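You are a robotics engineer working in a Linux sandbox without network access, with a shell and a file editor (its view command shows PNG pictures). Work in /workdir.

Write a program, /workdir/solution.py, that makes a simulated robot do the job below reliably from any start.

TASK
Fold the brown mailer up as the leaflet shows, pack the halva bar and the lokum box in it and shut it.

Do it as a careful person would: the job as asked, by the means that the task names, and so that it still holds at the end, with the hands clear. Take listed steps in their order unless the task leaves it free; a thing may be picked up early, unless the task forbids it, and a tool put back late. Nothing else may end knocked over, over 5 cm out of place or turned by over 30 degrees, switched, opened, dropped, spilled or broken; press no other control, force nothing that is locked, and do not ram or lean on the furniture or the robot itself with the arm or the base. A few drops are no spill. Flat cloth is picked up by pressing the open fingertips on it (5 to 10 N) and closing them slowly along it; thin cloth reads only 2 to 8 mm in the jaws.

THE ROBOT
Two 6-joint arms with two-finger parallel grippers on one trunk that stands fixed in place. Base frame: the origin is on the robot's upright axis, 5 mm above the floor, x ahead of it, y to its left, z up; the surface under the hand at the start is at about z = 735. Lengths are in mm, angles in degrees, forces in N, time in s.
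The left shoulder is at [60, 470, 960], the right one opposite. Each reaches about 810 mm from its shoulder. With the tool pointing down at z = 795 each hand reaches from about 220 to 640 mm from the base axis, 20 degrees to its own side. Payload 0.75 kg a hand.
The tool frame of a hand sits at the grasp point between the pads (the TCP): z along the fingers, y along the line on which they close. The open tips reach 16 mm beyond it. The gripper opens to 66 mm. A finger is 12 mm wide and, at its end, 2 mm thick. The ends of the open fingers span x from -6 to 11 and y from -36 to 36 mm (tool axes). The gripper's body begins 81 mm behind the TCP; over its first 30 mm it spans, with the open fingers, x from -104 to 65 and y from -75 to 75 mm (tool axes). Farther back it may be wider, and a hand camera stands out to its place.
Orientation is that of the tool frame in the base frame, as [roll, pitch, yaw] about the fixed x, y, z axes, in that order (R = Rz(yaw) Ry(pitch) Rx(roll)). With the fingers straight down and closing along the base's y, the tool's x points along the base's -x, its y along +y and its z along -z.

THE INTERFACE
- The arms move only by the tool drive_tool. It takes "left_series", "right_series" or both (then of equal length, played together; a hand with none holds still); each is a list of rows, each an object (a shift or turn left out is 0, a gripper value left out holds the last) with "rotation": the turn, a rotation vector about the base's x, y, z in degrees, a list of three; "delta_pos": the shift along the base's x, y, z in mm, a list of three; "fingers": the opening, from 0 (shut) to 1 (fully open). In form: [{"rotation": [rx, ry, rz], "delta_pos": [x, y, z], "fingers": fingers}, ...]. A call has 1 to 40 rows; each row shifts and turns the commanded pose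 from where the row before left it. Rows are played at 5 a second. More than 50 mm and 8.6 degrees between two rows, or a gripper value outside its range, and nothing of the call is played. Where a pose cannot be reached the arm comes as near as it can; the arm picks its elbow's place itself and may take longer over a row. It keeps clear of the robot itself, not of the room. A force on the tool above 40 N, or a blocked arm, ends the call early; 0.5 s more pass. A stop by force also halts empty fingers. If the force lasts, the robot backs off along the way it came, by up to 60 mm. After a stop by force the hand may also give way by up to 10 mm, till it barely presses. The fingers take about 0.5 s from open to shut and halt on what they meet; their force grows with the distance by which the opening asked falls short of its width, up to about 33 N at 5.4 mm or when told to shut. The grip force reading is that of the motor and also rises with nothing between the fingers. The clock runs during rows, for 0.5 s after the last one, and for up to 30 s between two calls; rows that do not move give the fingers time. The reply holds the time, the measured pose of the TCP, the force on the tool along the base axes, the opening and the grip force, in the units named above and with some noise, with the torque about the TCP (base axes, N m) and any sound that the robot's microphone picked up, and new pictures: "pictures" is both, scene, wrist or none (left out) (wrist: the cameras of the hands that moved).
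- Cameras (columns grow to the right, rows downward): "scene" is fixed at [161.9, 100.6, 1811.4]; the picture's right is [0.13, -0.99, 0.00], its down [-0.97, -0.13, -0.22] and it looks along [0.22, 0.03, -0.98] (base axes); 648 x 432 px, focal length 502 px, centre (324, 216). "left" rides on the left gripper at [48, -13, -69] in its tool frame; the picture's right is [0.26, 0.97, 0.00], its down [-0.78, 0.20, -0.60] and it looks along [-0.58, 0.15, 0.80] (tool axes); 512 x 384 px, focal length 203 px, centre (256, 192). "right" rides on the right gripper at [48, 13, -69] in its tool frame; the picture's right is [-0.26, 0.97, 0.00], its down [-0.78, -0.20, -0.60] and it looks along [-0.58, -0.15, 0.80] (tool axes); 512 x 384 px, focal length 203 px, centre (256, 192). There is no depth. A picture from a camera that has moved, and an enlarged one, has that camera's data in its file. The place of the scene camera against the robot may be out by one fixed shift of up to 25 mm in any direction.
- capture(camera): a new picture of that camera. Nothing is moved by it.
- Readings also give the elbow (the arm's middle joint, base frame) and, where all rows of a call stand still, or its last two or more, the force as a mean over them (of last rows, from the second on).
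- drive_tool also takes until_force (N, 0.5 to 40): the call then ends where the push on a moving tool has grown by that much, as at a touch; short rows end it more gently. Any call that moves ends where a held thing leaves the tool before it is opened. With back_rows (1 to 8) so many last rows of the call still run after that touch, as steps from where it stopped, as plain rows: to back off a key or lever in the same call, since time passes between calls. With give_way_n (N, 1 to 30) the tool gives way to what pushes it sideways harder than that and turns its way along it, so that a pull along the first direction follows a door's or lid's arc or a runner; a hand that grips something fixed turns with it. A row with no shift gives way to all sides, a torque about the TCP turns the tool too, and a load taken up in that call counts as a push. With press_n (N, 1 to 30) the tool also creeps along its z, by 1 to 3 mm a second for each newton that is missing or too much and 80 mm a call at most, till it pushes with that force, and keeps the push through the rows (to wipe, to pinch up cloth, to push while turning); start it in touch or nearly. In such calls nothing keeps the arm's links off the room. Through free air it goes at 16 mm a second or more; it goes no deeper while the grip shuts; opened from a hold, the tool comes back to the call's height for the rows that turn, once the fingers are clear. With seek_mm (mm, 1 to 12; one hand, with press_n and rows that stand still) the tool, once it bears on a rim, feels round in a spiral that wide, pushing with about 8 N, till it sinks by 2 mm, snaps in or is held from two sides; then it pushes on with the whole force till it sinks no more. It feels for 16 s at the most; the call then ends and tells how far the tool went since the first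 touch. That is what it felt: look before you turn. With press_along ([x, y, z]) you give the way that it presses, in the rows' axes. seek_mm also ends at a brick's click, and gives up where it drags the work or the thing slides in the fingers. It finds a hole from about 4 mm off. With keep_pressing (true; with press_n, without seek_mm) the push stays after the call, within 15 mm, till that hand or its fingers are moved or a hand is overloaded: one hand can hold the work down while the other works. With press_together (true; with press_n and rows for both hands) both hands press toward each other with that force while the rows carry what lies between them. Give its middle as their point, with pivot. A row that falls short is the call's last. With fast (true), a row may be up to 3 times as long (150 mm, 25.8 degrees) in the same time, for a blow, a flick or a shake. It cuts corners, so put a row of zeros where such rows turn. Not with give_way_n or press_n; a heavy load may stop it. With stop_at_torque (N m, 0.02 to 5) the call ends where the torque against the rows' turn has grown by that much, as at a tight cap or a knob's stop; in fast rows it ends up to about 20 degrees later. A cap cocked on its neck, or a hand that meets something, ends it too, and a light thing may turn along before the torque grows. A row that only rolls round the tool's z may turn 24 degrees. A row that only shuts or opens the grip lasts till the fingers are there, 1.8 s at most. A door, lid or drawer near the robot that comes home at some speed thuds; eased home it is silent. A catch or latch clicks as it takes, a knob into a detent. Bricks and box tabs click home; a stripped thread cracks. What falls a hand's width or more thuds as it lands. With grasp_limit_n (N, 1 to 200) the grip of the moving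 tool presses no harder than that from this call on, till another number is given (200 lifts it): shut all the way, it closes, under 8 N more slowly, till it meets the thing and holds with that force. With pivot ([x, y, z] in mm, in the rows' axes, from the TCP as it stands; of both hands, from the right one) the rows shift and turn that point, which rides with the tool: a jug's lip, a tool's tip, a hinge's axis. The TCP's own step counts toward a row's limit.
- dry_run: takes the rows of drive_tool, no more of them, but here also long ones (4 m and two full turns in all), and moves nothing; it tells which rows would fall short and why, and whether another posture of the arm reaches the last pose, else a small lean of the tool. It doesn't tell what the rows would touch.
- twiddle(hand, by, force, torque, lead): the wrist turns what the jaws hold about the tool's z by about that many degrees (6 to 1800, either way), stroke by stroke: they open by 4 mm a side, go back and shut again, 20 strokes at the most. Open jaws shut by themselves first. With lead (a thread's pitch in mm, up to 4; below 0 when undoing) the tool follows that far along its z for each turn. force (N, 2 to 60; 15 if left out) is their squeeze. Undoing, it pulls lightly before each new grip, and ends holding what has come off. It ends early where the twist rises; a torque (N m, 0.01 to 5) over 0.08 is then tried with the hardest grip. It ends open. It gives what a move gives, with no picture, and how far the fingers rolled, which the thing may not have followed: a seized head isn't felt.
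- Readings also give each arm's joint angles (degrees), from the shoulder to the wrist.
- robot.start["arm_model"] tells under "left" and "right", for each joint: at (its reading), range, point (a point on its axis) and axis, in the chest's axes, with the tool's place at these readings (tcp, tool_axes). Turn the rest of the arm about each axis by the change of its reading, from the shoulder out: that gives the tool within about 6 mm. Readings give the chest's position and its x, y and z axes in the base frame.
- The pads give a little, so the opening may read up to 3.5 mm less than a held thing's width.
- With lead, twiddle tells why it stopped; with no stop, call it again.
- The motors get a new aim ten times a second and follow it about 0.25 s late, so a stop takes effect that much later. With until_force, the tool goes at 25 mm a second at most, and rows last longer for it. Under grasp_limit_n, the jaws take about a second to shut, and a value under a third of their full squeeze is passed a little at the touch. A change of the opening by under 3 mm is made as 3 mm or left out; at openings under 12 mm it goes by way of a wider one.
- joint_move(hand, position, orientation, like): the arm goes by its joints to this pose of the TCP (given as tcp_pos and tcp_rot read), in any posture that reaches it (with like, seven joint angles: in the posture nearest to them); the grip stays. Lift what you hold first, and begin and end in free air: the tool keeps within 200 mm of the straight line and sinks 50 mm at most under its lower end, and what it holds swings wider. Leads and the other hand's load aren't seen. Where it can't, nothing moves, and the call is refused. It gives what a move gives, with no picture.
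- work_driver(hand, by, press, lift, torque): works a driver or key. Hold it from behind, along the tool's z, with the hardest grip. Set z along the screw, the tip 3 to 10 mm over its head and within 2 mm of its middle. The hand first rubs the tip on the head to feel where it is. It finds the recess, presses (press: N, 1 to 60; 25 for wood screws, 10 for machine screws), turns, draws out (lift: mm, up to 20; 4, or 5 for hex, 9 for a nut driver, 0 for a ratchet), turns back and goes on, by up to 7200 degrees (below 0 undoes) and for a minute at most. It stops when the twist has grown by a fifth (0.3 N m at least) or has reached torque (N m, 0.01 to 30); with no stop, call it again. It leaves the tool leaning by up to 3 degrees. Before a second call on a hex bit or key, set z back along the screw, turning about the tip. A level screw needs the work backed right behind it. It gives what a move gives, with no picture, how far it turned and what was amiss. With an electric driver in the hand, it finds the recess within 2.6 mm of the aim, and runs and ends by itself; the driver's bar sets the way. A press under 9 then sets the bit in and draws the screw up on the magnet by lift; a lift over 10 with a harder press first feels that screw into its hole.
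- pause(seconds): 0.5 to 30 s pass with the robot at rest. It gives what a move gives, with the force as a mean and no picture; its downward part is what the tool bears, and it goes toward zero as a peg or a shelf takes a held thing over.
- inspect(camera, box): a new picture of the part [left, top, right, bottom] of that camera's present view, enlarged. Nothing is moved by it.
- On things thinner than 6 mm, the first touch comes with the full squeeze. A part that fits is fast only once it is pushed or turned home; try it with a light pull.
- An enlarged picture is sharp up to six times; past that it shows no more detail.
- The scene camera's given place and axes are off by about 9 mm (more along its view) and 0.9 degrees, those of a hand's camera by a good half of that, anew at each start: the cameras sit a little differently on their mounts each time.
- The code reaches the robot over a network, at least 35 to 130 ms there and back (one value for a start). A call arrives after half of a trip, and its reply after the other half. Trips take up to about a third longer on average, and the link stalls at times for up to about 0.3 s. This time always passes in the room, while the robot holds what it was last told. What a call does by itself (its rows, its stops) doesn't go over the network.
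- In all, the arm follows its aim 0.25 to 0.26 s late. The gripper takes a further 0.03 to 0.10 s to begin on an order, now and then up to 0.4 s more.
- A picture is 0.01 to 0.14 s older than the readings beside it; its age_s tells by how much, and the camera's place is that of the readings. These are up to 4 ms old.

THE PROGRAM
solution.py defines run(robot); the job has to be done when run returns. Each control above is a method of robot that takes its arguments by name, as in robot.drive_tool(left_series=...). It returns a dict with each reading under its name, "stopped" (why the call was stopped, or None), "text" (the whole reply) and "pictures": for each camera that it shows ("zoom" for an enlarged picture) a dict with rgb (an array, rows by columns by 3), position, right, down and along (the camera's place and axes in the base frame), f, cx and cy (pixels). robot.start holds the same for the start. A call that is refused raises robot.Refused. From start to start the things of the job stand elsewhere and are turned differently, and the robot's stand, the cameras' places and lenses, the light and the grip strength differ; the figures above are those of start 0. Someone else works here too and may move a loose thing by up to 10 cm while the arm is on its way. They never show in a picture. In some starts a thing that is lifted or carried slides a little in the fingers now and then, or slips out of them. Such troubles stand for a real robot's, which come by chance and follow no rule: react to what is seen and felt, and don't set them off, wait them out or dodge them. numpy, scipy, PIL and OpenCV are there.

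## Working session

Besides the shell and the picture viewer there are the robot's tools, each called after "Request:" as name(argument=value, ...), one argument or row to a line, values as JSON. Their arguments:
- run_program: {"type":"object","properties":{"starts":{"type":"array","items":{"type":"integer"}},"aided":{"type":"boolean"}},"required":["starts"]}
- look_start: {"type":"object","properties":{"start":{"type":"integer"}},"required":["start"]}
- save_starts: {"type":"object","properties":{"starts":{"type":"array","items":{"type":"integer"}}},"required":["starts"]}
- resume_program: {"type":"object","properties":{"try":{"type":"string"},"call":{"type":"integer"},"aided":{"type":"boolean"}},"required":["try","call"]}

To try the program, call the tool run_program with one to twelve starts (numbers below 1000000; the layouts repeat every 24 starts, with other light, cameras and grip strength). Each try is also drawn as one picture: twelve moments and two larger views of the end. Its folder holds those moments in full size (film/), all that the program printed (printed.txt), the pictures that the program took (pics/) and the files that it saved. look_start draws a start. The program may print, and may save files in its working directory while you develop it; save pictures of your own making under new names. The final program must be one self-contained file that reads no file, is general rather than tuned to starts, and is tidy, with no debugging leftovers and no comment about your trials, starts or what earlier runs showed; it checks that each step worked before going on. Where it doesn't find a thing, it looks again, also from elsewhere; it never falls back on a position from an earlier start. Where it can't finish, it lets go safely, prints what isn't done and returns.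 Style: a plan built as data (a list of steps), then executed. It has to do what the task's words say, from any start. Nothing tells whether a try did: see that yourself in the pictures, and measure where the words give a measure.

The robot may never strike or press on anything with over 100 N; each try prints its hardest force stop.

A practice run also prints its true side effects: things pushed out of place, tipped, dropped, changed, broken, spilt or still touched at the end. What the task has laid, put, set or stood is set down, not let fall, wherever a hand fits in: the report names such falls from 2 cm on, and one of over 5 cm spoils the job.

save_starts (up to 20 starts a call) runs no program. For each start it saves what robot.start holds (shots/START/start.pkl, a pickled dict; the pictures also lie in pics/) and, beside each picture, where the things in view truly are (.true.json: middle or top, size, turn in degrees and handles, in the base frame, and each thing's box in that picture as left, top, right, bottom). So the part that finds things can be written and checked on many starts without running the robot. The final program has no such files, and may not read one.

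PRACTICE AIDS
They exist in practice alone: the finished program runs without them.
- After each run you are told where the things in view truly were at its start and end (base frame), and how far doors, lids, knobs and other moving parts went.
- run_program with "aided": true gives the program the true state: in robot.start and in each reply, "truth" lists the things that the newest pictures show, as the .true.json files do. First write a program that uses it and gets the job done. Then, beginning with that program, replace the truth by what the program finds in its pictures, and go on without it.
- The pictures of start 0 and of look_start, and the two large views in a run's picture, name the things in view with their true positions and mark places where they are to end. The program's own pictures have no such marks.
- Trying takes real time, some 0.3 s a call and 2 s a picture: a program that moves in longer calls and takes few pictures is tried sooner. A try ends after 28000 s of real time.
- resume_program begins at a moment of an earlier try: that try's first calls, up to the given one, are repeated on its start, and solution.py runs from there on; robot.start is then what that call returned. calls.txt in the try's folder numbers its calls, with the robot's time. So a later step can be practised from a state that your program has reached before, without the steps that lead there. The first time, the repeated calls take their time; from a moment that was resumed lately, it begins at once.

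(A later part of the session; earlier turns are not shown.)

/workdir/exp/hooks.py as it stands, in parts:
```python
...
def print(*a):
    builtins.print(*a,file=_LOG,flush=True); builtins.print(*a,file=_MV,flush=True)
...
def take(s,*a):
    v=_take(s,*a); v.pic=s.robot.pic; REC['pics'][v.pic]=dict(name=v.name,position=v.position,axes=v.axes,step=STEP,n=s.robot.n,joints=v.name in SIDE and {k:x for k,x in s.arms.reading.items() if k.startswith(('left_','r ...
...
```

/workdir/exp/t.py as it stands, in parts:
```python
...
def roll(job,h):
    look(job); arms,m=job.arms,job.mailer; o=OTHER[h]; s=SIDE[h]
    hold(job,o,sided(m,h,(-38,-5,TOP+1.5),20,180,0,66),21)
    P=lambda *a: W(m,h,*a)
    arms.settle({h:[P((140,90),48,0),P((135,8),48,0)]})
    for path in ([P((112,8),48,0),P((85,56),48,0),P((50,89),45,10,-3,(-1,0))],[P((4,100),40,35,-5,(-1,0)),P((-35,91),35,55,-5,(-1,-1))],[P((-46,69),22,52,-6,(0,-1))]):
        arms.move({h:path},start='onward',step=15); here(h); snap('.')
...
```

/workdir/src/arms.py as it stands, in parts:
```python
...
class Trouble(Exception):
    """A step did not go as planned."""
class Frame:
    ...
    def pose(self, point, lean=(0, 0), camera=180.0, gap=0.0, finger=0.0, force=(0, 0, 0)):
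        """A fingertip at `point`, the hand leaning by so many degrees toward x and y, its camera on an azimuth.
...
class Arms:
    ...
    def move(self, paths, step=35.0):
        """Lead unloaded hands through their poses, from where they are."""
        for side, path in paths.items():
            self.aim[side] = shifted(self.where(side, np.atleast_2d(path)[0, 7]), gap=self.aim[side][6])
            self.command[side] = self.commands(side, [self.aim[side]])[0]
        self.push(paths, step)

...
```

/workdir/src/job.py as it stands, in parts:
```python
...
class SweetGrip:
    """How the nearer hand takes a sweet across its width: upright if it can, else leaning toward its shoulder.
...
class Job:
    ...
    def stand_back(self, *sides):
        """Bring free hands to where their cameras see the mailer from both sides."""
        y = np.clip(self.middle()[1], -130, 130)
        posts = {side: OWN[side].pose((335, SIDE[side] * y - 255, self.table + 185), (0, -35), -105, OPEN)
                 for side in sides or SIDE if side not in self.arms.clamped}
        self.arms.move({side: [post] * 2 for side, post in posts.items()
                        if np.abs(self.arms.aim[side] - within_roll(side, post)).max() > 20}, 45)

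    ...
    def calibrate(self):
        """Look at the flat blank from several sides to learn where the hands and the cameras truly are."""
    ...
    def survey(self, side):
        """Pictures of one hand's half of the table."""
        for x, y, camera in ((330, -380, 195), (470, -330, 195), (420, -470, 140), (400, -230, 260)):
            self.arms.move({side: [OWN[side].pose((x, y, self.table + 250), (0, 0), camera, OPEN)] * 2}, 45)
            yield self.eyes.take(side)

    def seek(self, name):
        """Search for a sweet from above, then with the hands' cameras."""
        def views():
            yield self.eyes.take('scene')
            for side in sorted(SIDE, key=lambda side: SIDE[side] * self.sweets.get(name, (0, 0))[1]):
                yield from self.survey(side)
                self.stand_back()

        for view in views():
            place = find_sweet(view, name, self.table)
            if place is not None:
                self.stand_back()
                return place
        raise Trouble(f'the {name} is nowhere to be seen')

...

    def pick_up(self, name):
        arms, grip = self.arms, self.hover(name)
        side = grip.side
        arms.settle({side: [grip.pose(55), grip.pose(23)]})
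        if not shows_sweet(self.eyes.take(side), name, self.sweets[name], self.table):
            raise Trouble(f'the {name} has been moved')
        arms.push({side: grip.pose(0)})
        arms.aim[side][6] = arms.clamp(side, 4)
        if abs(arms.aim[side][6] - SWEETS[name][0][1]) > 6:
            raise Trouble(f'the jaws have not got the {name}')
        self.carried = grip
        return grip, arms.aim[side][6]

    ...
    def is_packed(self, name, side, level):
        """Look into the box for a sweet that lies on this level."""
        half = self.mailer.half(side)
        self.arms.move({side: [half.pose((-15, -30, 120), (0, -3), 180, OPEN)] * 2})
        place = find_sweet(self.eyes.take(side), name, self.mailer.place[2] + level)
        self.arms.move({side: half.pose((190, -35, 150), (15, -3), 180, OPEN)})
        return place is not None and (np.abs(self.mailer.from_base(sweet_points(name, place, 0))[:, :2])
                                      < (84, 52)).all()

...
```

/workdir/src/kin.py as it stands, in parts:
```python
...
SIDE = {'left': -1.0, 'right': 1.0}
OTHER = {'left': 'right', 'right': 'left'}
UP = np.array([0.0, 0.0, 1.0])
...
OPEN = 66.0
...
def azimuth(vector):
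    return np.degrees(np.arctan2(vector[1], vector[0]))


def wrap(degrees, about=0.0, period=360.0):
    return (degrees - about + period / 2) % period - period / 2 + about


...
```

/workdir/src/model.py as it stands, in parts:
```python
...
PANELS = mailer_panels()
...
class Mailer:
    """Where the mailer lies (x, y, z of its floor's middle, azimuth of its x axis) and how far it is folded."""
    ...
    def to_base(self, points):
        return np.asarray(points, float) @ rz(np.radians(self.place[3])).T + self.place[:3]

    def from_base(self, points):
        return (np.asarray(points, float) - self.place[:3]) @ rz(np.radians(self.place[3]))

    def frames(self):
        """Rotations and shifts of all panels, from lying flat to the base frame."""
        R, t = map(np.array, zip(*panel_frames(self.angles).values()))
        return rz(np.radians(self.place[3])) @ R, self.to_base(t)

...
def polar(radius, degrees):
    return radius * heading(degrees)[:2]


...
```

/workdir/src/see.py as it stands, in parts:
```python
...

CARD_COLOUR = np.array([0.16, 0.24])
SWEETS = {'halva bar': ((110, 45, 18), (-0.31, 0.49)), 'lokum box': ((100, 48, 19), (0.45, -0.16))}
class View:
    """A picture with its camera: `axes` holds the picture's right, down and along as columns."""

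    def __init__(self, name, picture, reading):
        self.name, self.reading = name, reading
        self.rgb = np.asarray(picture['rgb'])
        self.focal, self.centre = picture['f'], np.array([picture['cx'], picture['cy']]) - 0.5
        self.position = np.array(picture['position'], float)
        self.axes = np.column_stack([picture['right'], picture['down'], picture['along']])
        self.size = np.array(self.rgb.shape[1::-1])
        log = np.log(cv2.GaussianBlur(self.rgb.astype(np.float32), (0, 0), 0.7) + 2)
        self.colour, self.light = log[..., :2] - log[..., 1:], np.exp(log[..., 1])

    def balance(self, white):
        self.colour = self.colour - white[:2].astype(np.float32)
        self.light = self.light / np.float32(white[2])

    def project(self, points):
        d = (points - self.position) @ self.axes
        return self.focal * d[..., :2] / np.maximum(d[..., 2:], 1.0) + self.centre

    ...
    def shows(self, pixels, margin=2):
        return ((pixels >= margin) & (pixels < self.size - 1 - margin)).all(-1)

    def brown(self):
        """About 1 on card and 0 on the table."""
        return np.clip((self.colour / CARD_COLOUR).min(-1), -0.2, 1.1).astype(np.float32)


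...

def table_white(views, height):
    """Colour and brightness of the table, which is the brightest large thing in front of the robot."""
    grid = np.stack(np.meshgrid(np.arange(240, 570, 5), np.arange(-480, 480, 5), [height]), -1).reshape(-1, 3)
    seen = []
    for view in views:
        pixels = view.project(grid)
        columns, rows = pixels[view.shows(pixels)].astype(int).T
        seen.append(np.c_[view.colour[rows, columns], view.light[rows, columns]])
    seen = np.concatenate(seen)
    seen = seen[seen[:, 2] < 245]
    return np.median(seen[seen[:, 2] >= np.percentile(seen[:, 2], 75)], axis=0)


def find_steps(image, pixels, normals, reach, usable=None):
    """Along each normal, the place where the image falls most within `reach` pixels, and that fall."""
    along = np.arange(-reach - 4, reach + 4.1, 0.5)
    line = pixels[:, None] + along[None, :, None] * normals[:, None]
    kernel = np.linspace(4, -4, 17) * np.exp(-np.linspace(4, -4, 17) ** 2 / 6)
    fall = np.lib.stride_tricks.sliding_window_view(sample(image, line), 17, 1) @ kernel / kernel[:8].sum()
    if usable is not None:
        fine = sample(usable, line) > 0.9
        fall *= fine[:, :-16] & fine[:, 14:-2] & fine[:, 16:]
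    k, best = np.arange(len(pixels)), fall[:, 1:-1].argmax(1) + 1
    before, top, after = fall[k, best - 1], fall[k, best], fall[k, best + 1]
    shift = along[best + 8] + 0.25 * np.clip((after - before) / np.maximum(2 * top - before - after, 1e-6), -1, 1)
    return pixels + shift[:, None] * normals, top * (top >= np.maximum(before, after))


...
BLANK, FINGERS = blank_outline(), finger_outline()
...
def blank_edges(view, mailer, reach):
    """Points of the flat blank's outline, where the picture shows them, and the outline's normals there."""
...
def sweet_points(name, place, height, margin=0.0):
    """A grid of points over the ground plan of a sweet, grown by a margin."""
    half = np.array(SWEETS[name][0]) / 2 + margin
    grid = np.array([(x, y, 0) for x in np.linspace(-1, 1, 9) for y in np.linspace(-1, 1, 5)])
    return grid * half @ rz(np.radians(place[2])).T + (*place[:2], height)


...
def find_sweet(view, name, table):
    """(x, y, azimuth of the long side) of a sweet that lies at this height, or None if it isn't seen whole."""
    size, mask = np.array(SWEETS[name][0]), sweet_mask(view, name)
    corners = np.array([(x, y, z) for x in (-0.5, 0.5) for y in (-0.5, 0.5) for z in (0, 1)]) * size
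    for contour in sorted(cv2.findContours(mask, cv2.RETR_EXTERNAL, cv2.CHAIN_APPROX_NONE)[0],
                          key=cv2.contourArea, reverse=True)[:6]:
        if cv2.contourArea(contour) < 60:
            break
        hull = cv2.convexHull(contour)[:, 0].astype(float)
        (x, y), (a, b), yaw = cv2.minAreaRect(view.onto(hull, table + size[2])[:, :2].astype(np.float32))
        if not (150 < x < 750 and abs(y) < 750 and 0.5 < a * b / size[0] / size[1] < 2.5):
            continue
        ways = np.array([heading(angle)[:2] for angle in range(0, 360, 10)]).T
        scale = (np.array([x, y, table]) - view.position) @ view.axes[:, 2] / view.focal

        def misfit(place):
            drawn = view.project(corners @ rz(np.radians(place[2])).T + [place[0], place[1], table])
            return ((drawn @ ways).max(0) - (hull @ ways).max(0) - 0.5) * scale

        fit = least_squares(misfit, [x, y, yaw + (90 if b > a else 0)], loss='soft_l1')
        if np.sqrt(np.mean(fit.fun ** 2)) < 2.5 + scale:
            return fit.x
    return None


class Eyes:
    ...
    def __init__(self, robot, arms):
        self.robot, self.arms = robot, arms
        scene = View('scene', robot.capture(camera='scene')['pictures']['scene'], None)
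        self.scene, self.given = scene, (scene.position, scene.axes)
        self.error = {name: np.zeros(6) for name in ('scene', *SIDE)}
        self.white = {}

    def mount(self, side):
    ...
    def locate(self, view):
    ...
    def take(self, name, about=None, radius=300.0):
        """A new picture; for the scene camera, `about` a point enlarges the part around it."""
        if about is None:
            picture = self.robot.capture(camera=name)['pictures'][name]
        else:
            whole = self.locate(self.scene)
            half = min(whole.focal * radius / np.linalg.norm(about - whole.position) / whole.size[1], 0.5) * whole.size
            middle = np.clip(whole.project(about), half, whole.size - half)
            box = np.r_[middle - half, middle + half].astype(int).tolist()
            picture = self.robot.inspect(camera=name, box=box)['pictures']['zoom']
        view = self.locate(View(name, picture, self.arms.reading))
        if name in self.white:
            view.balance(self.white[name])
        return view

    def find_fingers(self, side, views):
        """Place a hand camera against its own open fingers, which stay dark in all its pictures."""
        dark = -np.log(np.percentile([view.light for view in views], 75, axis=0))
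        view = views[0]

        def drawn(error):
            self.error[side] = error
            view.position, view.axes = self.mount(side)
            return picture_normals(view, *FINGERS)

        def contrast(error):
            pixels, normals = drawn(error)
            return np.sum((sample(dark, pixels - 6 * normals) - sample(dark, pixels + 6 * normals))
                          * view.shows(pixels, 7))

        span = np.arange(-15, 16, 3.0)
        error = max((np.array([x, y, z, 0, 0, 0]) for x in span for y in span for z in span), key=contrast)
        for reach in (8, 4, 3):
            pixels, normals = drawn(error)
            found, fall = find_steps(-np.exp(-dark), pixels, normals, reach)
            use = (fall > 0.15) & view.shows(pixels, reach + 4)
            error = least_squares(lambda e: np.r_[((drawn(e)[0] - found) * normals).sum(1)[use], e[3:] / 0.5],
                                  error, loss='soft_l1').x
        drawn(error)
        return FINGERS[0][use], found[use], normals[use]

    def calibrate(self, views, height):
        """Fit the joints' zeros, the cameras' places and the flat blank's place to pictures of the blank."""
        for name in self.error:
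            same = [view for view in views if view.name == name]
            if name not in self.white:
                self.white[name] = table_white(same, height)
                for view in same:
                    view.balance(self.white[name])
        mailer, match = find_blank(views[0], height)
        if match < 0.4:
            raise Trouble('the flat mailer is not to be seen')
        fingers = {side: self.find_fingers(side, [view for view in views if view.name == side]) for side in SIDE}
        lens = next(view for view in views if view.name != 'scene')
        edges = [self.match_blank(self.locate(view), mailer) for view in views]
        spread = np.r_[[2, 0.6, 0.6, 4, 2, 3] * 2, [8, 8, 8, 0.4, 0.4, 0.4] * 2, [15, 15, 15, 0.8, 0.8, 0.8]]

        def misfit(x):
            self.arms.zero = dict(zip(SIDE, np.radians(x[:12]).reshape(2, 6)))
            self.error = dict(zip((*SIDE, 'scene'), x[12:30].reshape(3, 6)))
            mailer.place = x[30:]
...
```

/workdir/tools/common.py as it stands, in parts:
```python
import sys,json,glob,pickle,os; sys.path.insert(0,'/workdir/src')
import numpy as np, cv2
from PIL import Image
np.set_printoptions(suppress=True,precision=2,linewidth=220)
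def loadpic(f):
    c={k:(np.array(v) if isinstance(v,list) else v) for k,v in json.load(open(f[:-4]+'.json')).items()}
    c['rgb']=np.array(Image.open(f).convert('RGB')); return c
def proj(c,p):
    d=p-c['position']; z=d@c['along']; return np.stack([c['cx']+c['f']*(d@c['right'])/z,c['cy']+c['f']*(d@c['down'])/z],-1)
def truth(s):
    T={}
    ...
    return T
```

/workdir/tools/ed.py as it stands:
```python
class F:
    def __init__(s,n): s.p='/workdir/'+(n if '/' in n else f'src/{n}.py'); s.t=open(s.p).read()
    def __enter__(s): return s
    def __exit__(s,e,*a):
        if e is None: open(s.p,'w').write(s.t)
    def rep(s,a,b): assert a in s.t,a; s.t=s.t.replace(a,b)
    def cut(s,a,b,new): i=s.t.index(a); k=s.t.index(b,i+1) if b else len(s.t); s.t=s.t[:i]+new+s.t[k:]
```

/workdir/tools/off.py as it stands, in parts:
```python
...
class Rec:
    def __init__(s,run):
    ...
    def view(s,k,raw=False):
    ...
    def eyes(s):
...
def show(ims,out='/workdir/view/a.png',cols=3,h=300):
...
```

View /workdir/view/a.png

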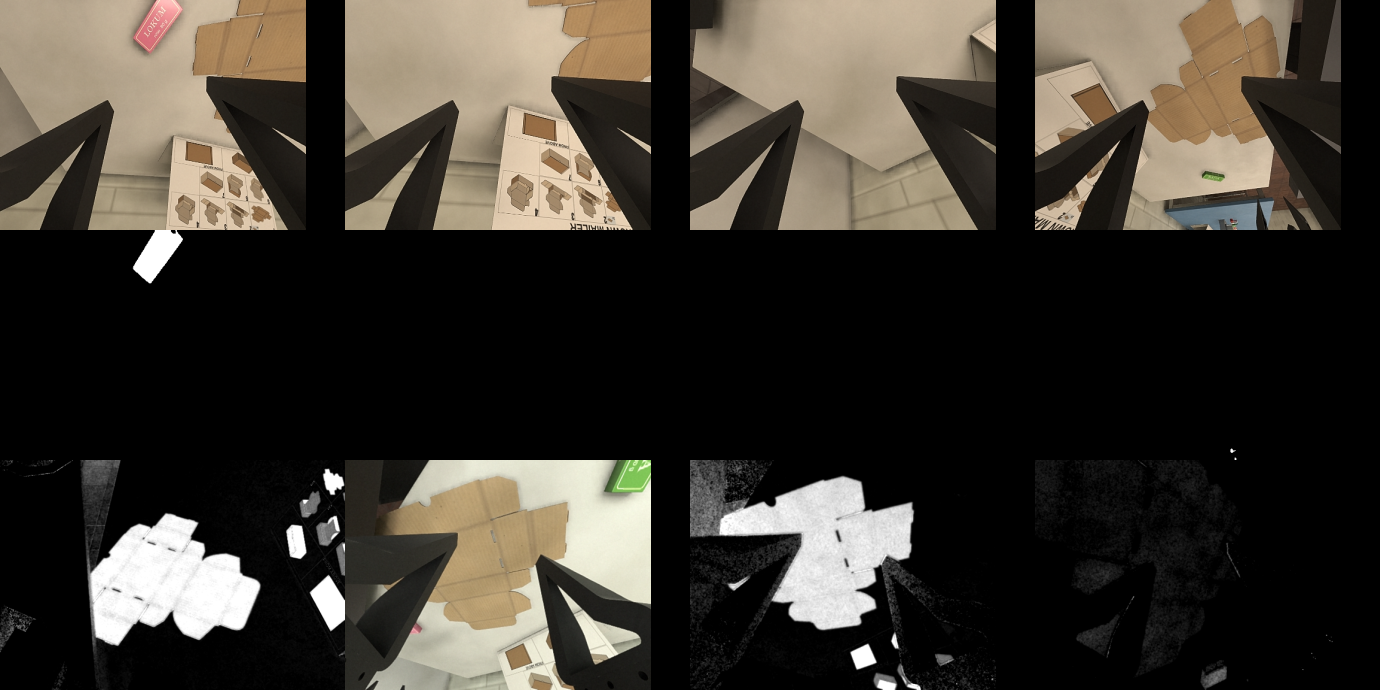

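```bash
cd /workdir/tools && python3 - <<'EOF'
from off import *
ims=[]
for d in sorted(glob.glob('/workdir/runs/084_*')):
    R=Rec(os.path.basename(d)); E=R.eyes(); V=[E.locate(R.view(k,1)) for k in range(2,15)]
    t=R.looks[0]['things']['brown mailer']; m=Mailer([*t['centre'],t['yaw']])
    inside=m.to_base([(x,y,0) for x in range(-70,71,10) for y in range(-90,230,10)]); ring=m.to_base(BLANK[0]+45*BLANK[1]); ring=ring[ring[:,0]>230]
    o=''
    for n in E.error:
        res=[]
        for P in(inside,ring):
            seen=[];per=[]
            for v in V:
                if v.name!=n: continue
                px=v.project(P); c,r=px[v.shows(px)].astype(int).T; s=np.c_[v.colour[r,c],v.light[r,c],v.rgb[r,c].max(1)]; s=s[s[:,2]>70]; seen.append(s); per.append(np.median(s[:,2]))
            seen=np.concatenate(seen); res.append((np.median(seen,0),np.mean(seen[:,3]>250),np.ptp(per)))
        (c,cs,cp),(w,ws,wp)=res
        o+=f' | {(c-w)[:2]} L{w[2]:.0f} r{c[2]/w[2]:.2f} s{ws:.1f} p{wp:.0f}'
    print(R.name[9:],o)
    if R.name.endswith('20'): ims=[v.rgb for v in V[7:13]]
show(ims,h=240)
EOF
```

```text
12  | [0.16 0.22] L173 r0.73 s0.0 p0 | [0.14 0.22] L188 r0.75 s0.0 p28 | [0.15 0.23] L199 r0.69 s0.0 p25
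18  | [0.16 0.22] L140 r0.71 s0.0 p0 | [0.16 0.23] L157 r0.74 s0.0 p33 | [0.16 0.23] L186 r0.68 s0.0 p31
2  | [0.17 0.23] L147 r0.72 s0.0 p0 | [0.15 0.23] L171 r0.74 s0.0 p23 | [0.16 0.24] L176 r0.73 s0.0 p31
20  | [0.16 0.24] L188 r0.71 s0.0 p0 | [0.14 0.23] L221 r0.71 s0.0 p16 | [0.21 0.24] L255 r0.72 s0.7 p15
21  | [0.16 0.24] L200 r0.72 s0.0 p0 | [0.15 0.24] L202 r0.72 s0.0 p35 | [0.14 0.24] L178 r0.77 s0.0 p48
29  | [0.16 0.22] L175 r0.71 s0.0 p0 | [0.16 0.23] L147 r0.74 s0.0 p29 | [0.16 0.23] L180 r0.69 s0.0 p33
3  | [0.15 0.24] L168 r0.72 s0.0 p0 | [0.14 0.23] L175 r0.73 s0.0 p25 | [0.14 0.22] L194 r0.80 s0.0 p66
34  | [0.17 0.23] L144 r0.72 s0.0 p0 | [0.16 0.23] L165 r0.72 s0.0 p27 | [0.15 0.22] L190 r0.78 s0.0 p23
38  | [0.16 0.23] L166 r0.72 s0.0 p0 | [0.14 0.23] L161 r0.74 s0.0 p23 | [0.14 0.23] L232 r0.70 s0.1 p21
47  | [0.15 0.24] L204 r0.72 s0.0 p0 | [0.14 0.23] L210 r0.75 s0.0 p70 | [0.15 0.24] L185 r0.70 s0.0 p12
7  | [0.16 0.24] L181 r0.73 s0.0 p0 | [0.14 0.24] L199 r0.73 s0.0 p23 | [0.14 0.23] L190 r0.79 s0.0 p25
9  | [0.15 0.24] L158 r0.73 s0.0 p0 | [0.14 0.23] L205 r0.73 s0.0 p26 | [0.14 0.23] L168 r0.74 s0.0 p21
```

View /workdir/view/a.png

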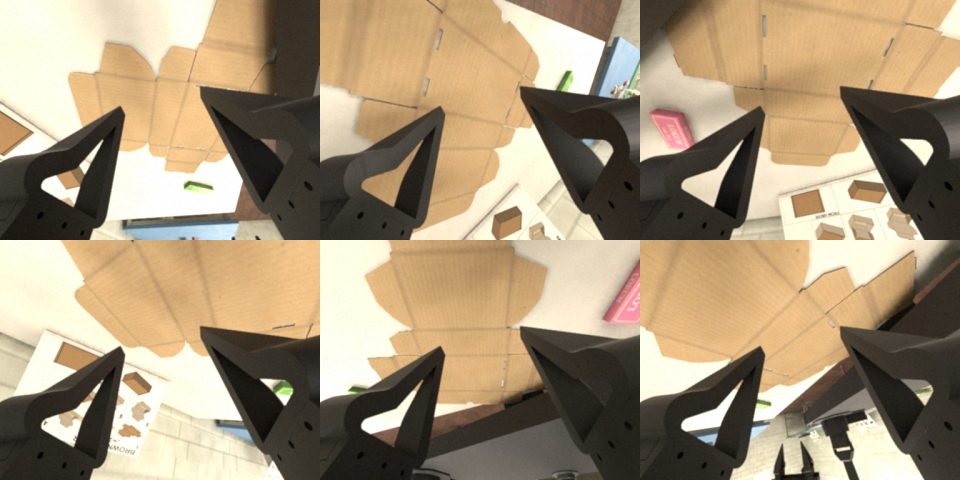

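```bash
cd /workdir && for s in 3 18 9; do echo "-- $s"; awk '/== (1|2|16|17) /{p=1} /== (3|18) /{p=0} p' runs/084_start$s/out.txt | cut -c1-130; done
```

```text
-- 3
== 1 make room beside the halva bar (call 37, 64.8 s)
   ! 58 stopped in row 7 (left hand): the held thing left the tool; the commanded pose is now the measured one
make room beside the halva bar: stopped in row 7 (left hand): the held thing left the tool; the commanded pose is now the measured
66  T  [310  43 745 -81]  
       halva bar [450 354 753 126   0]
100  T  [310  43 745 -81]  
       halva bar [481 404 753   0   0]
== 2 make room beside the lokum box (call 100, 195.9 s)
make room beside the lokum box: the lokum box has been moved
125  T  [310  43 745 -81]  
       lokum box [ 490 -141  753  166    0]
156  T  [310  43 745 -81]  
       lokum box [ 485 -321  753 -180    0]
== 16 pack the halva bar (call 403, 840.9 s)
423  T  [346 -26 745 -89]  back=89?
       halva bar [338 -30 756  92   0]
== 17 pack the lokum box (call 423, 878.7 s)
445  T  [346 -26 745 -88]  
       lokum box [340 -28 774  92   0]
-- 18
== 1 make room beside the halva bar (call 37, 64.3 s)
69  T  [ 304  -37  738 -132]  
       halva bar [497 321 745   0   0]
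== 2 make room beside the lokum box (call 69, 116.8 s)
98  T  [ 304  -37  738 -132]  
       lokum box [ 323 -496  746   11    0]
== 16 pack the halva bar (call 345, 713.6 s)
367  T  [341 -38 738 -90]  
       halva bar [334 -40 748  90   0]
== 17 pack the lokum box (call 367, 753.1 s)
pack the lokum box: the lokum box has been moved
381  T  [341 -38 738 -90]  
       lokum box [ 286 -556  746   11    0]
   ! 392 stopped in row 6 (right hand): the held thing left the tool; the commanded pose is now the measured one
pack the lokum box: stopped in row 6 (right hand): the held thing left the tool; the commanded pose is now the measured one
401  T  [341 -38 738 -90]  
422  T  [342 -38 738 -90]  
       lokum box [332 -36 767  90   0]
-- 9
== 1 make room beside the halva bar (call 37, 66.5 s)
65  T  [308 -51 735 -52]  
       halva bar [354 493 743   0   0]
== 2 make room beside the lokum box (call 65, 112.0 s)
95  T  [308 -51 735 -52]  
       lokum box [ 441 -325  743 -180    0]
== 16 pack the halva bar (call 337, 725.6 s)
   ! 345 stopped in row 23 (left hand): the held thing left the tool; the commanded pose is now the measured one
pack the halva bar: stopped in row 23 (left hand): the held thing left the tool; the commanded pose is now the measured one
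353  T  [354 -38 735 -91]  front=89?
       halva bar [342 295 743 -87   0]
379  T  [355 -35 735 -92]  back=89? lid=0
       halva bar [350 -37 746 -91   0]
== 17 pack the lokum box (call 379, 820.1 s)
399  T  [357 -35 735 -92]  
       lokum box [348 -34 764  88   0]
```

```bash
cd /workdir && PYTHONPATH=tools python3 - <<'EOF'
from ed import F
with F('see') as f:
    f.rep("CARD_COLOUR = np.array([0.16, 0.24])","CARD_COLOUR, CARD_LIGHT = np.array([0.15, 0.23]), 0.72")
    f.rep("""        self.colour = self.colour - white[:2].astype(np.float32)
        self.light = self.light / np.float32(white[2])
""","""        \"\"\"Count colour and light from those of the table, given as (log red/green, log green/blue, green).\"\"\"
        rgb = cv2.GaussianBlur(self.rgb.astype(np.float32), (0, 0), 0.7) + 2
        self.colour = np.log(rgb[..., :2] / rgb[..., 1:]) - np.float32(white[:2])
        self.colour[rgb[..., 1] > 252] = 0
        self.light = rgb[..., 1] / np.float32(white[2])
""")
    f.cut("        log = np.log(cv2.GaussianBlur(self.rgb","\n    def balance","        self.balance(white)\n")
    f.rep("def __init__(self, name, picture, reading):","def __init__(self, name, picture, reading, white=(0, 0, 1)):")
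    f.cut("def table_white(","def find_steps",'''def shades(views, points):
    """Colour and light of these points in each picture that shows them."""
    seen = []
    for view in views:
        pixels = view.project(points)
        columns, rows = pixels[view.shows(pixels)].astype(int).T
        rgb = cv2.blur(view.rgb, (3, 3))[rows, columns] + 2.0
        seen.append(np.c_[np.log(rgb[:, :2] / rgb[:, 1:]), rgb[:, 1]])
    return np.concatenate(seen)


def white_by_table(view, height):
    """The table's shade, which is the brightest large one in front of the robot."""
    seen = shades([view], np.array([(x, y, height) for x in range(240, 570, 10) for y in range(-480, 480, 10)]))
    return np.median(seen[seen[:, 2] >= np.percentile(seen[:, 2], 70)], axis=0)


def white_by_card(views, mailer):
    """The table's shade as it follows from the blank's, which glare does not wash out."""
    seen = shades(views, mailer.to_base([(x, y, 0) for x in range(-60, 61, 10) for y in range(-60, 230, 10)]))
    card = np.median(seen[seen[:, 2] > 0.6 * np.percentile(seen[:, 2], 80)], axis=0)
    return np.r_[card[:2] - CARD_COLOUR, card[2] / CARD_LIGHT]


''')
    f.cut("        view = self.locate(View(name, picture, self.arms.reading))","\n    def find_fingers","        return self.locate(View(name, picture, self.arms.reading, self.white[name]))\n")
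    f.rep("        self.white = {}\n","        self.white = dict.fromkeys(self.error, (0, 0, 200))\n")
    f.cut("        for name in self.error:\n            same","        mailer, match = find_blank","        views[0].balance(white_by_table(views[0], height))\n")
    f.rep("""        fingers = {side: self.find_fingers(""","""        self.white = {name: white_by_card([view for view in views if view.name == name], mailer) for name in self.white}
        for view in views:
            view.balance(self.white[view.name])
        fingers = {side: self.find_fingers(""")
    f.rep('''"""(x, y, azimuth of the long side) of a sweet that lies at this height, or None if it isn't seen whole."""''',
          '''"""(x, y, azimuth of the long side) of a sweet that lies at this height, or None, and whether it is seen whole."""''')
    f.rep("""for z in (0, 1)]) * size
    for contour""","""for z in (0, 1)]) * size
    glimpse = None
    for contour""")
    f.rep("if cv2.contourArea(contour) < 60:","if cv2.contourArea(contour) < 40:")
    f.rep("if not (150 < x < 750 and abs(y) < 750 and 0.5 < a * b / size[0] / size[1] < 2.5):","if not (180 < x < 720 and abs(y) < 700 and 0.2 < a * b / size[0] / size[1] < 3):")
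    f.rep("""            return fit.x
    return None""","""            return fit.x, True
        if glimpse is None:
            glimpse = fit.x
    return glimpse, False""")
with F('job') as f:
    f.rep("((330, -380, 195), (470, -330, 195), (420, -470, 140), (400, -230, 260))","((280, -400, 195), (450, -330, 195), (380, -470, 130), (380, -230, 260))")
    f.cut("    def seek(","    def pick_up(",'''    def sightings(self, name):
        """Where a sweet may be: where it last was, then where it shows from above or to the hands' cameras."""
        yield self.sweets.get(name)
        self.stand_back()
        yield find_sweet(self.eyes.take('scene'), name, self.table)[0]
        for side in sorted(SIDE, key=lambda side: SIDE[side] * self.sweets.get(name, (0, 0))[1]):
            self.stand_back(OTHER[side])
            for view in self.survey(side):
                yield find_sweet(view, name, self.table)[0]

    def hover(self, name):
        """Bring a hand over a sweet, following it until the hand's camera finds it right below."""
        for place in self.sightings(name):
            for _ in range(3):
                if place is None:
                    break
                grip, before = SweetGrip(place, self.table), place
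                self.stand_back(OTHER[grip.side])
                self.arms.move({grip.side: [grip.pose(z, OPEN, 15) for z in (150, 95, 95)]})
                place, whole = find_sweet(self.eyes.take(grip.side), name, self.table)
                if whole and np.linalg.norm((place - before)[:2]) < 25:
                    self.sweets[name] = place
                    return SweetGrip(place, self.table)
        raise Trouble(f'the {name} is nowhere to be seen')

''')
    f.rep("place = find_sweet(self.eyes.take(side), name, self.mailer.place[2] + level)","place, whole = find_sweet(self.eyes.take(side), name, self.mailer.place[2] + level)")
    f.rep("""        return place is not None and (np.abs(self.mailer.from_base(sweet_points(name, place, 0))[:, :2])
                                      < (84, 52)).all()""","""        return whole and (np.abs(self.mailer.from_base(sweet_points(name, place, 0))[:, :2]) < (84, 52)).all()""")
EOF
cd tools; cat > cal3.py <<'EOF'
from off import *
import time
for d in sorted(glob.glob(f'/workdir/runs/{sys.argv[1]}')):
    R=Rec(os.path.basename(d)); E=R.eyes(); V=[E.locate(R.view(k,1)) for k in range(2,15)]
    t=R.looks[0]['things'].get('brown mailer'); t0=time.process_time()
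    try: m=E.calibrate(V,737)
    except Trouble as e: print(R.name,e); continue
    res=[]
    for v in V:
        p,f,n=blank_edges(E.locate(v),m,4); res.append(np.median(np.abs(((v.project(m.to_base(p))-f)*n).sum(1))))
    print(R.name,m.place-np.r_[t['centre'],t['yaw']] if t else m.place,np.max(res).round(2),np.median(res).round(2),f'{time.process_time()-t0:.0f}s')
EOF
python3 cal3.py '084_*'
```

```text
084_start12 [ 1.78 -1.42  1.77  0.24] 0.36 0.22 3s
084_start18 [4.13 2.31 0.54 0.46] 0.6 0.33 4s
084_start2 [ 3.15 -1.7   1.19  0.19] 0.33 0.24 4s
084_start20 [1.76 1.43 2.31 0.05] 0.6 0.37 4s
084_start21 [ 3.36  0.83  1.81 -0.6 ] 0.31 0.23 3s
084_start29 [ 1.37  2.28  2.52 -0.02] 0.34 0.24 3s
084_start3 [ 2.45 -3.01  1.21  0.29] 0.34 0.24 4s
084_start34 [ 2.78 -0.46  1.68  0.08] 0.48 0.26 3s
084_start38 [ 4.42  0.27  1.82 -0.36] 0.41 0.26 4s
084_start47 [-5.64  0.78 -0.44 -0.26] 0.41 0.23 3s
084_start7 [-3.63  1.01  1.63  0.14] 0.47 0.27 4s
084_start9 [-1.62 -0.38  1.53 -0.44] 0.33 0.21 3s
```

```bash
cd /workdir/tools && python3 - <<'EOF'
from off import *
R=Rec('084_start9'); print([(i,l['step']) for i,l in enumerate(R.looks)])
ims=[]
for st in (5,8,12):
    l=[l for l in R.looks if l['step']==st][-1]; ims+=[R.view(k).rgb for k in l['pics']]
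print(ims[0].shape)
show(ims,h=340)
EOF
```

```text
[(0, 0), (1, 1), (2, 2), (3, 3), (4, 3), (5, 4), (6, 4), (7, 5), (8, 6), (9, 7), (10, 8), (11, 9), (12, 9), (13, 10), (14, 11), (15, 12), (16, 13), (17, 13), (18, 14), (19, 14), (20, 15), (21, 16), (22, 16), (23, 17), (24, 18), (25, 19), (26, 20), (27, 21)]
(432, 648, 3)
```

View /workdir/view/a.png

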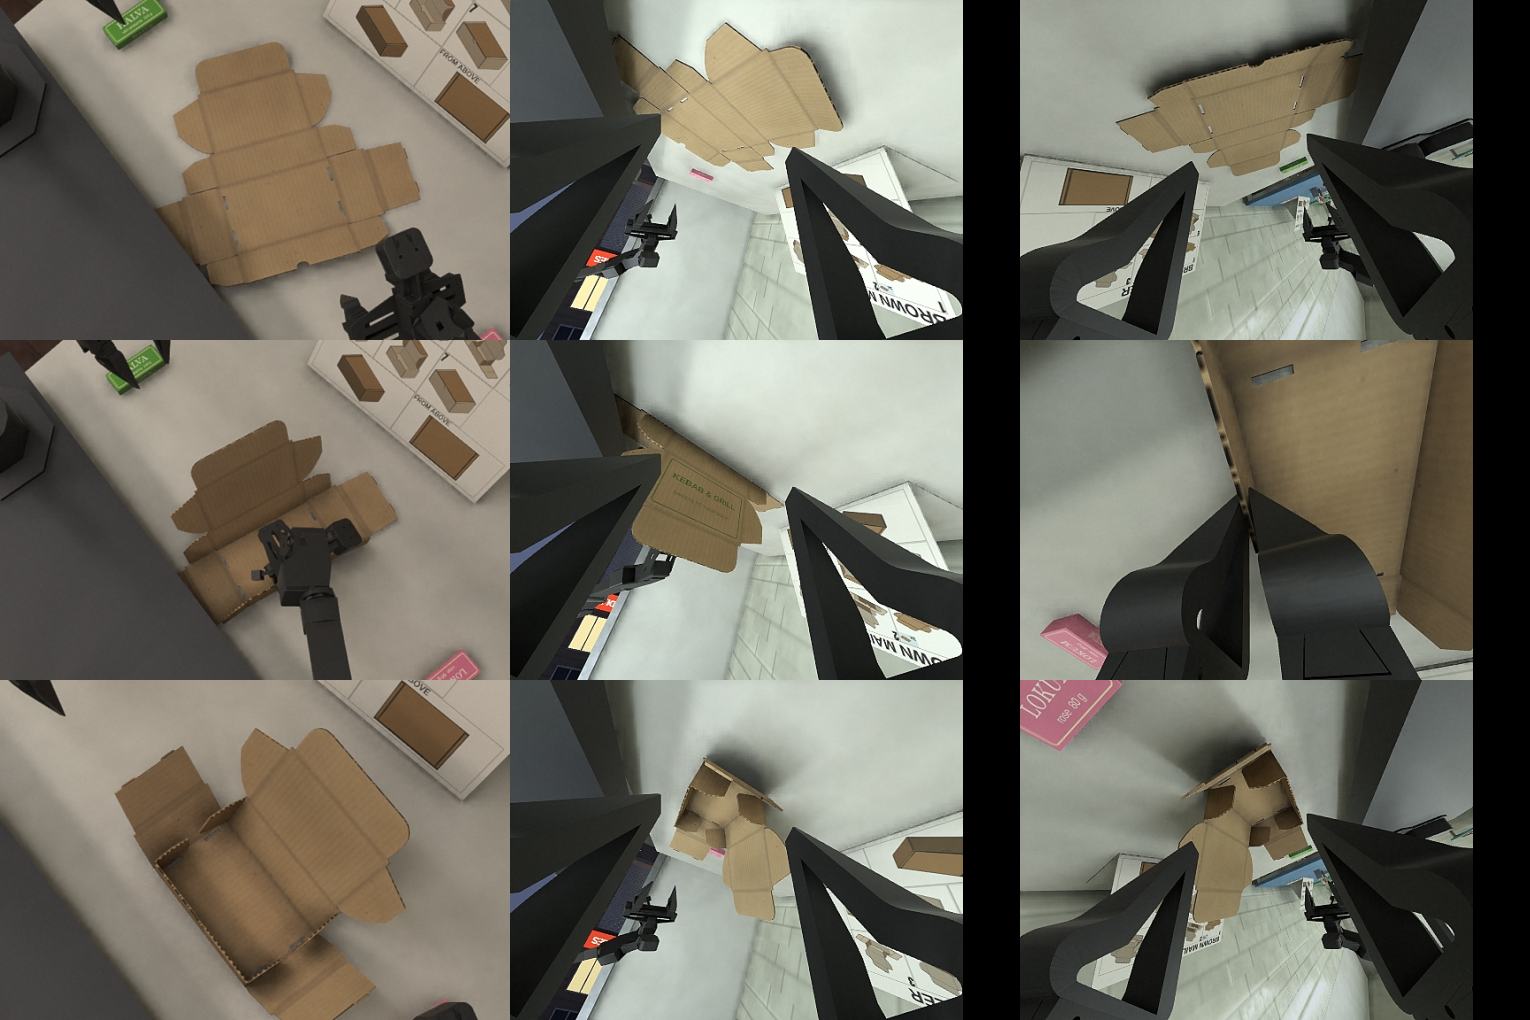

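```bash
cd /workdir && cat > src/track.py <<'EOF'


# ---------------------------------------------------------------- following the mailer
# The mailer is drawn at a trial place with trial folds, and compared with the pictures. Scores are in square mm.

def panel_chart():
    """For each square mm of the flat blank, counted from (-240, -240), the number of the panel that covers it."""
    chart = np.full((480, 540), -1, np.int16)
    for number, (*_, outline) in enumerate(PANELS.values()):
        cv2.fillPoly(chart, [np.int32((np.array(outline)[:, ::-1] + 239.5) * 16)], number, shift=4)
    return chart


def cut_edges(spacing=6.0):
    """Points along the blank's cut edges: the panel's number, the point, and the piece of edge that it stands for."""
    found = []
    for number, (*_, outline) in enumerate(PANELS.values()):
        outline = np.c_[outline, np.zeros(len(outline))]
        for a, b in zip(outline, np.roll(outline, -1, 0)):
            count = max(1, round(np.linalg.norm(b - a) / spacing))
            for point in a + (b - a) * (np.arange(count)[:, None] + 0.5) / count:
                beyond = point + np.cross(b - a, UP) / np.linalg.norm(b - a) / 2
                if all(cv2.pointPolygonTest(np.float32(other), beyond[:2], False) < 0 for *_, other in PANELS.values()):
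                    found.append((number, point, (b - a) / count))
    return [np.array(column) for column in zip(*found)]


CHART, CUT_EDGES = panel_chart(), cut_edges()
SLABS = np.array([np.resize([(x, y, z) for x, y in outline for z in (-1.2, 1.2)], (24, 3))
                  for *_, outline in PANELS.values()])


def ramp(value, low, high):
    return np.clip((value - low) / (high - low), 0, 1)


class Evidence:
    """What one picture tells of the mailer: where it shows card or bare background, and where it shows edges."""

    def __init__(self, view, middle):
        self.view = view
        size = max(np.linalg.norm(middle - view.position), 150) / view.focal
        card = ramp(view.brown(), 0.4, 0.7) * ramp(view.colour @ np.float32((-1, 1.5)), 0, 0.08)
        bare = ramp(np.linalg.norm(view.colour, axis=-1), 0.17, 0.09) * ramp(view.light, 0.3, 0.55)
        self.region = np.float32((card * ramp(view.light, 0.05, 0.12) - bare) * size ** 2)
        if view.name == 'scene':
            beam = view.project(np.array([(x, y, z) for x in (0, 170) for y in (-400, 400) for z in (770, 895)]))
            cv2.fillConvexPoly(self.region, cv2.convexHull(np.int32(beam)), 0)
        shade = cv2.GaussianBlur(np.log(view.light + 0.08), (0, 0), 0.6 / size)
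        gx, gy = (cv2.Sobel(shade, -1, *order) / 8 / size for order in ((1, 0), (0, 1)))
        self.edges = np.array([
            cv2.GaussianBlur(np.tanh(np.abs(gy * c - gx * s) / 0.04) - np.tanh(np.abs(gx * c + gy * s) / 0.04) / 2,
                             (0, 0), 1.5 / size) for c, s in np.float32([polar(1, 30 * k) for k in range(6)])])
        self.edges = (self.edges - 0.15) * (cv2.dilate(np.abs(self.region), np.ones((5, 5))) > size ** 2 / 2)

    def silhouette(self, slabs):
        mask = np.zeros(self.region.shape, np.uint8)
        for corners in np.int32(np.clip(self.view.project(slabs), -20000, 20000) * 16):
            cv2.fillConvexPoly(mask, cv2.convexHull(corners), 1, shift=4)
        return mask

    def edge_score(self, R, t, points, pieces):
        eye = np.einsum('kij,ki->kj', R, self.view.position - t)[:, None]
        flat = (points - t[:, None]) @ R
        crossing = eye[..., :2] + (flat - eye)[..., :2] * (eye / (eye - flat + 1e-9))[..., 2:]
        cell = np.clip(crossing + 240, 0, np.subtract(CHART.shape, 1)).astype(int)
        hidden = ((CHART[cell[..., 0], cell[..., 1]] == np.arange(len(R))[:, None])
                  & (flat[..., 2] * np.sign(eye[..., 2]) < -0.5)).any(0)
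        pixels = self.view.project(points)
        way = self.view.project(points + pieces / 10) - pixels
        use = self.view.shows(pixels) & ~hidden
        slant = np.round(azimuth(way[use].T) / 30).astype(int) % 6
        return map_coordinates(self.edges, [slant, *pixels[use].T[::-1]], order=1) @ np.linalg.norm(pieces[use], axis=1)

    def score(self, R, t, slabs, points, pieces):
        mask = self.silhouette(slabs)
        return cv2.mean(self.region, mask)[0] * cv2.countNonZero(mask) + EDGE_WEIGHT * self.edge_score(R, t, points, pieces)

EDGE_WEIGHT = 8
PRIOR = 6


def track(mailer, views, expected):
    """The mailer as these pictures show it; `expected` gives the likely angles of the hinges just worked on."""
    evidence = [Evidence(view, mailer.to_base((0, 20, 40))) for view in views]
    names = ['x', 'y', 'z', 'yaw', *PANELS]
    before, after = (np.r_[mailer.place, [angles.get(name, mailer[name]) for name in PANELS]]
                     for angles in ({}, expected))
    unit = dict(zip(names, np.eye(len(names))))
    firmness = np.array([0 if name not in PANELS else 1 if name in expected else PRIOR for name in names])

    def state(x):
        return Mailer(x[:4], zip(PANELS, x[4:].tolist()))

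    @functools.lru_cache(None)
    def scored(x):
        x = np.array(x)
        (R, t), (number, points, pieces) = state(x).frames(), CUT_EDGES
        drawn = (SLABS @ R.transpose(0, 2, 1) + t[:, None], np.einsum('nij,nj->ni', R[number], points) + t[number],
                 np.einsum('nij,nj->ni', R[number], pieces))
        return sum(one.score(R, t, *drawn) for one in evidence) - firmness @ np.abs(x - after)

    def best(candidates):
        return max(candidates, key=lambda x: scored(tuple(x.round(4))))

    def climb(x, moves, steps):
        for step in steps:
            for _ in range(8):
                start = x
                for move in moves:
                    x = best([x, x - step * move, x + step * move])
                if x is start:
                    break
        return x

    placing = [unit['x'], unit['y'], unit['yaw'] / 3, unit['back'] / 3]
    folding = [unit[name] for name in PANELS if name not in ('floor', 'back', 'lid')]
    folding += [unit['lid'] / 2, unit['back'] - unit['lid'], unit['lid'] / 2 - unit['flap'] * 1.5]
    folding += [unit[side + ' outer'] - unit[side + ' top'] - unit[side + ' inner'] for side in SIDE]
    x = best([climb(x, placing + [unit[name] for name in expected], (24, 12, 6, 3)) for x in (after, before)])
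    for name in expected:
        x = best([x, *(x + unit[name] * (angle - x @ unit[name]) for angle in range(0, 121, 4))])
    return state(climb(x, placing + folding, (6, 3, 1.5, 0.7)))
EOF
cat > tools/trk.py <<'EOF'
"""trk.py runs... : sequential tracking on recorded looks against fresh truth"""
import os; os.environ['OMP_NUM_THREADS']=os.environ['OPENBLAS_NUM_THREADS']='1'
import off; from off import *
import time,multiprocessing as mp
cv2.setNumThreads(1); np.set_printoptions(precision=1)
def short(n): return ''.join(w[0].upper() if w in SIDE else w[0] if (w in('front','back') and 'ear' in n) else w[:2].capitalize() if ' ' in n else w for w in n.split())
def true(l):
    t=l['things']['brown mailer']; return np.r_[t['centre'],wrap(t['yaw'],-90)]+l['off'],{k:t['now'] for k,t in l['things'].items() if 'now' in t and l['seen'][k]>l['n']-5}
def draw(v,m):
    img=cv2.resize((255*np.clip(v.rgb/255*1.15,0,1)**.8).astype(np.uint8),None,fx=2,fy=2,interpolation=cv2.INTER_CUBIC); R,t=m.frames()
    for k,(*_,o) in enumerate(PANELS.values()): cv2.polylines(img,[np.int32((v.project(np.array(o)@R[k,:,:2].T+t[k])*2+.5)*16)],True,(0,60,255),1,cv2.LINE_AA,4)
    return img
def one(run):
    R=Rec(run); ang={}; res=[]
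    for i,l in enumerate(R.looks):
        place=l['before'][0].copy(); tp,ta=true(l)
        if l['things']['brown mailer']['tilt']>10: break
        if l['step']==3: place[[0,1,3]]=tp[[0,1,3]]+(10,-10,6)
        if SHAKE: rs=np.random.RandomState(i); place+=np.r_[polar(SHAKE,rs.uniform(0,360)),0,rs.uniform(-20,20)]
        t=time.process_time(); m=off.track(Mailer(place,ang),[R.view(k) for k in l['pics']],l['expected']); ang=m.angles
        res.append(dict(run=run,i=i,step=l['step'],place=m.place,angles=m.angles,e=m.place-tp,ta=ta,t=time.process_time()-t,fit=getattr(m,'fit',0)))
    return res
SHAKE=0
if __name__=='__main__':
    runs=[]
    for a in sys.argv[1:]:
        if '=' in a: exec(a,vars(off)); exec(a)
        else: runs+=[os.path.basename(d) for d in sorted(glob.glob('/workdir/runs/'+a))]
    out=mp.Pool(2).map(one,runs,1); pickle.dump(out,open('/workdir/view/trk.pkl','wb'))
    for res in out:
        print(res[0]['run'],f"{np.mean([r['t'] for r in res]):.1f}s"); last={}
        for r in res:
            bad={k:r['angles'][k]-v for k,v in r['ta'].items() if abs(r['angles'][k]-v)>(3 if k in('front','back','lid','flap') else 12 if 'top' in k or 'inner' in k else 6)}
            s=' '.join(f"{short(k)}={r['angles'][k]:.0f}({r['ta'][k]:.0f})" for k,v in bad.items() if abs(v-last.get(k,0))>3); last.update(bad)
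            if s or np.abs(r['e'][:2]).max()>2.2 or abs(r['e'][3])>1.2: print('  ',r['i'],'st',r['step'],r['e'][[0,1,3]],s)
    A=sum(out,[]); print('place rms',np.sqrt(np.mean([r['e'][[0,1,3]]**2 for r in A],0)),' '.join(f"{k}:{np.sqrt(np.mean([(r['angles'][n]-v)**2 for r in A for n,v in r['ta'].items() if n.endswith(k) and (v>2 or k in('lid','flap'))] or [0])):.1f}" for k in('front','back','lid','flap','ear','outer','wing')))
EOF
cd tools; time python3 trk.py 084_start9 084_start3
```

```text
084_start9 1.2s
   10 st 8 [-1.5  2.3  0. ] 
   16 st 13 [-0.3  0.   0.8] RfEa=96(87)
   20 st 15 [ 0.  -0.7  0. ] RfEa=83(90) RbEa=83(90)
   24 st 18 [0.  0.3 0.2] RWi=83(91)
084_start3 1.2s
   8 st 4 [ 2.3 -1.3 -0.2] flap=-3(0)
   13 st 8 [-1.7  3.  -1. ] front=87(90)
   21 st 14 [ 0.  -1.  -0.2] LfEa=82(90)
   22 st 14 [-0.3 -0.5 -1. ] RfEa=79(90)
   23 st 15 [ 1.3  0.2 -1. ] RIn=42(94) RbEa=80(90)
   25 st 17 [ 1.6  0.  -1. ] LbEa=83(90)
   27 st 19 [ 0.  -1.5 -1. ] LWi=82(91)
   29 st 21 [ 1.8  0.  -0.7] RIn=40(94)
place rms [0.9 0.8 0.5] front:1.5 back:1.2 lid:1.1 flap:1.4 ear:5.0 outer:1.5 wing:4.5
real	0m36.366s
user	1m9.708s
sys	0m0.889s
```

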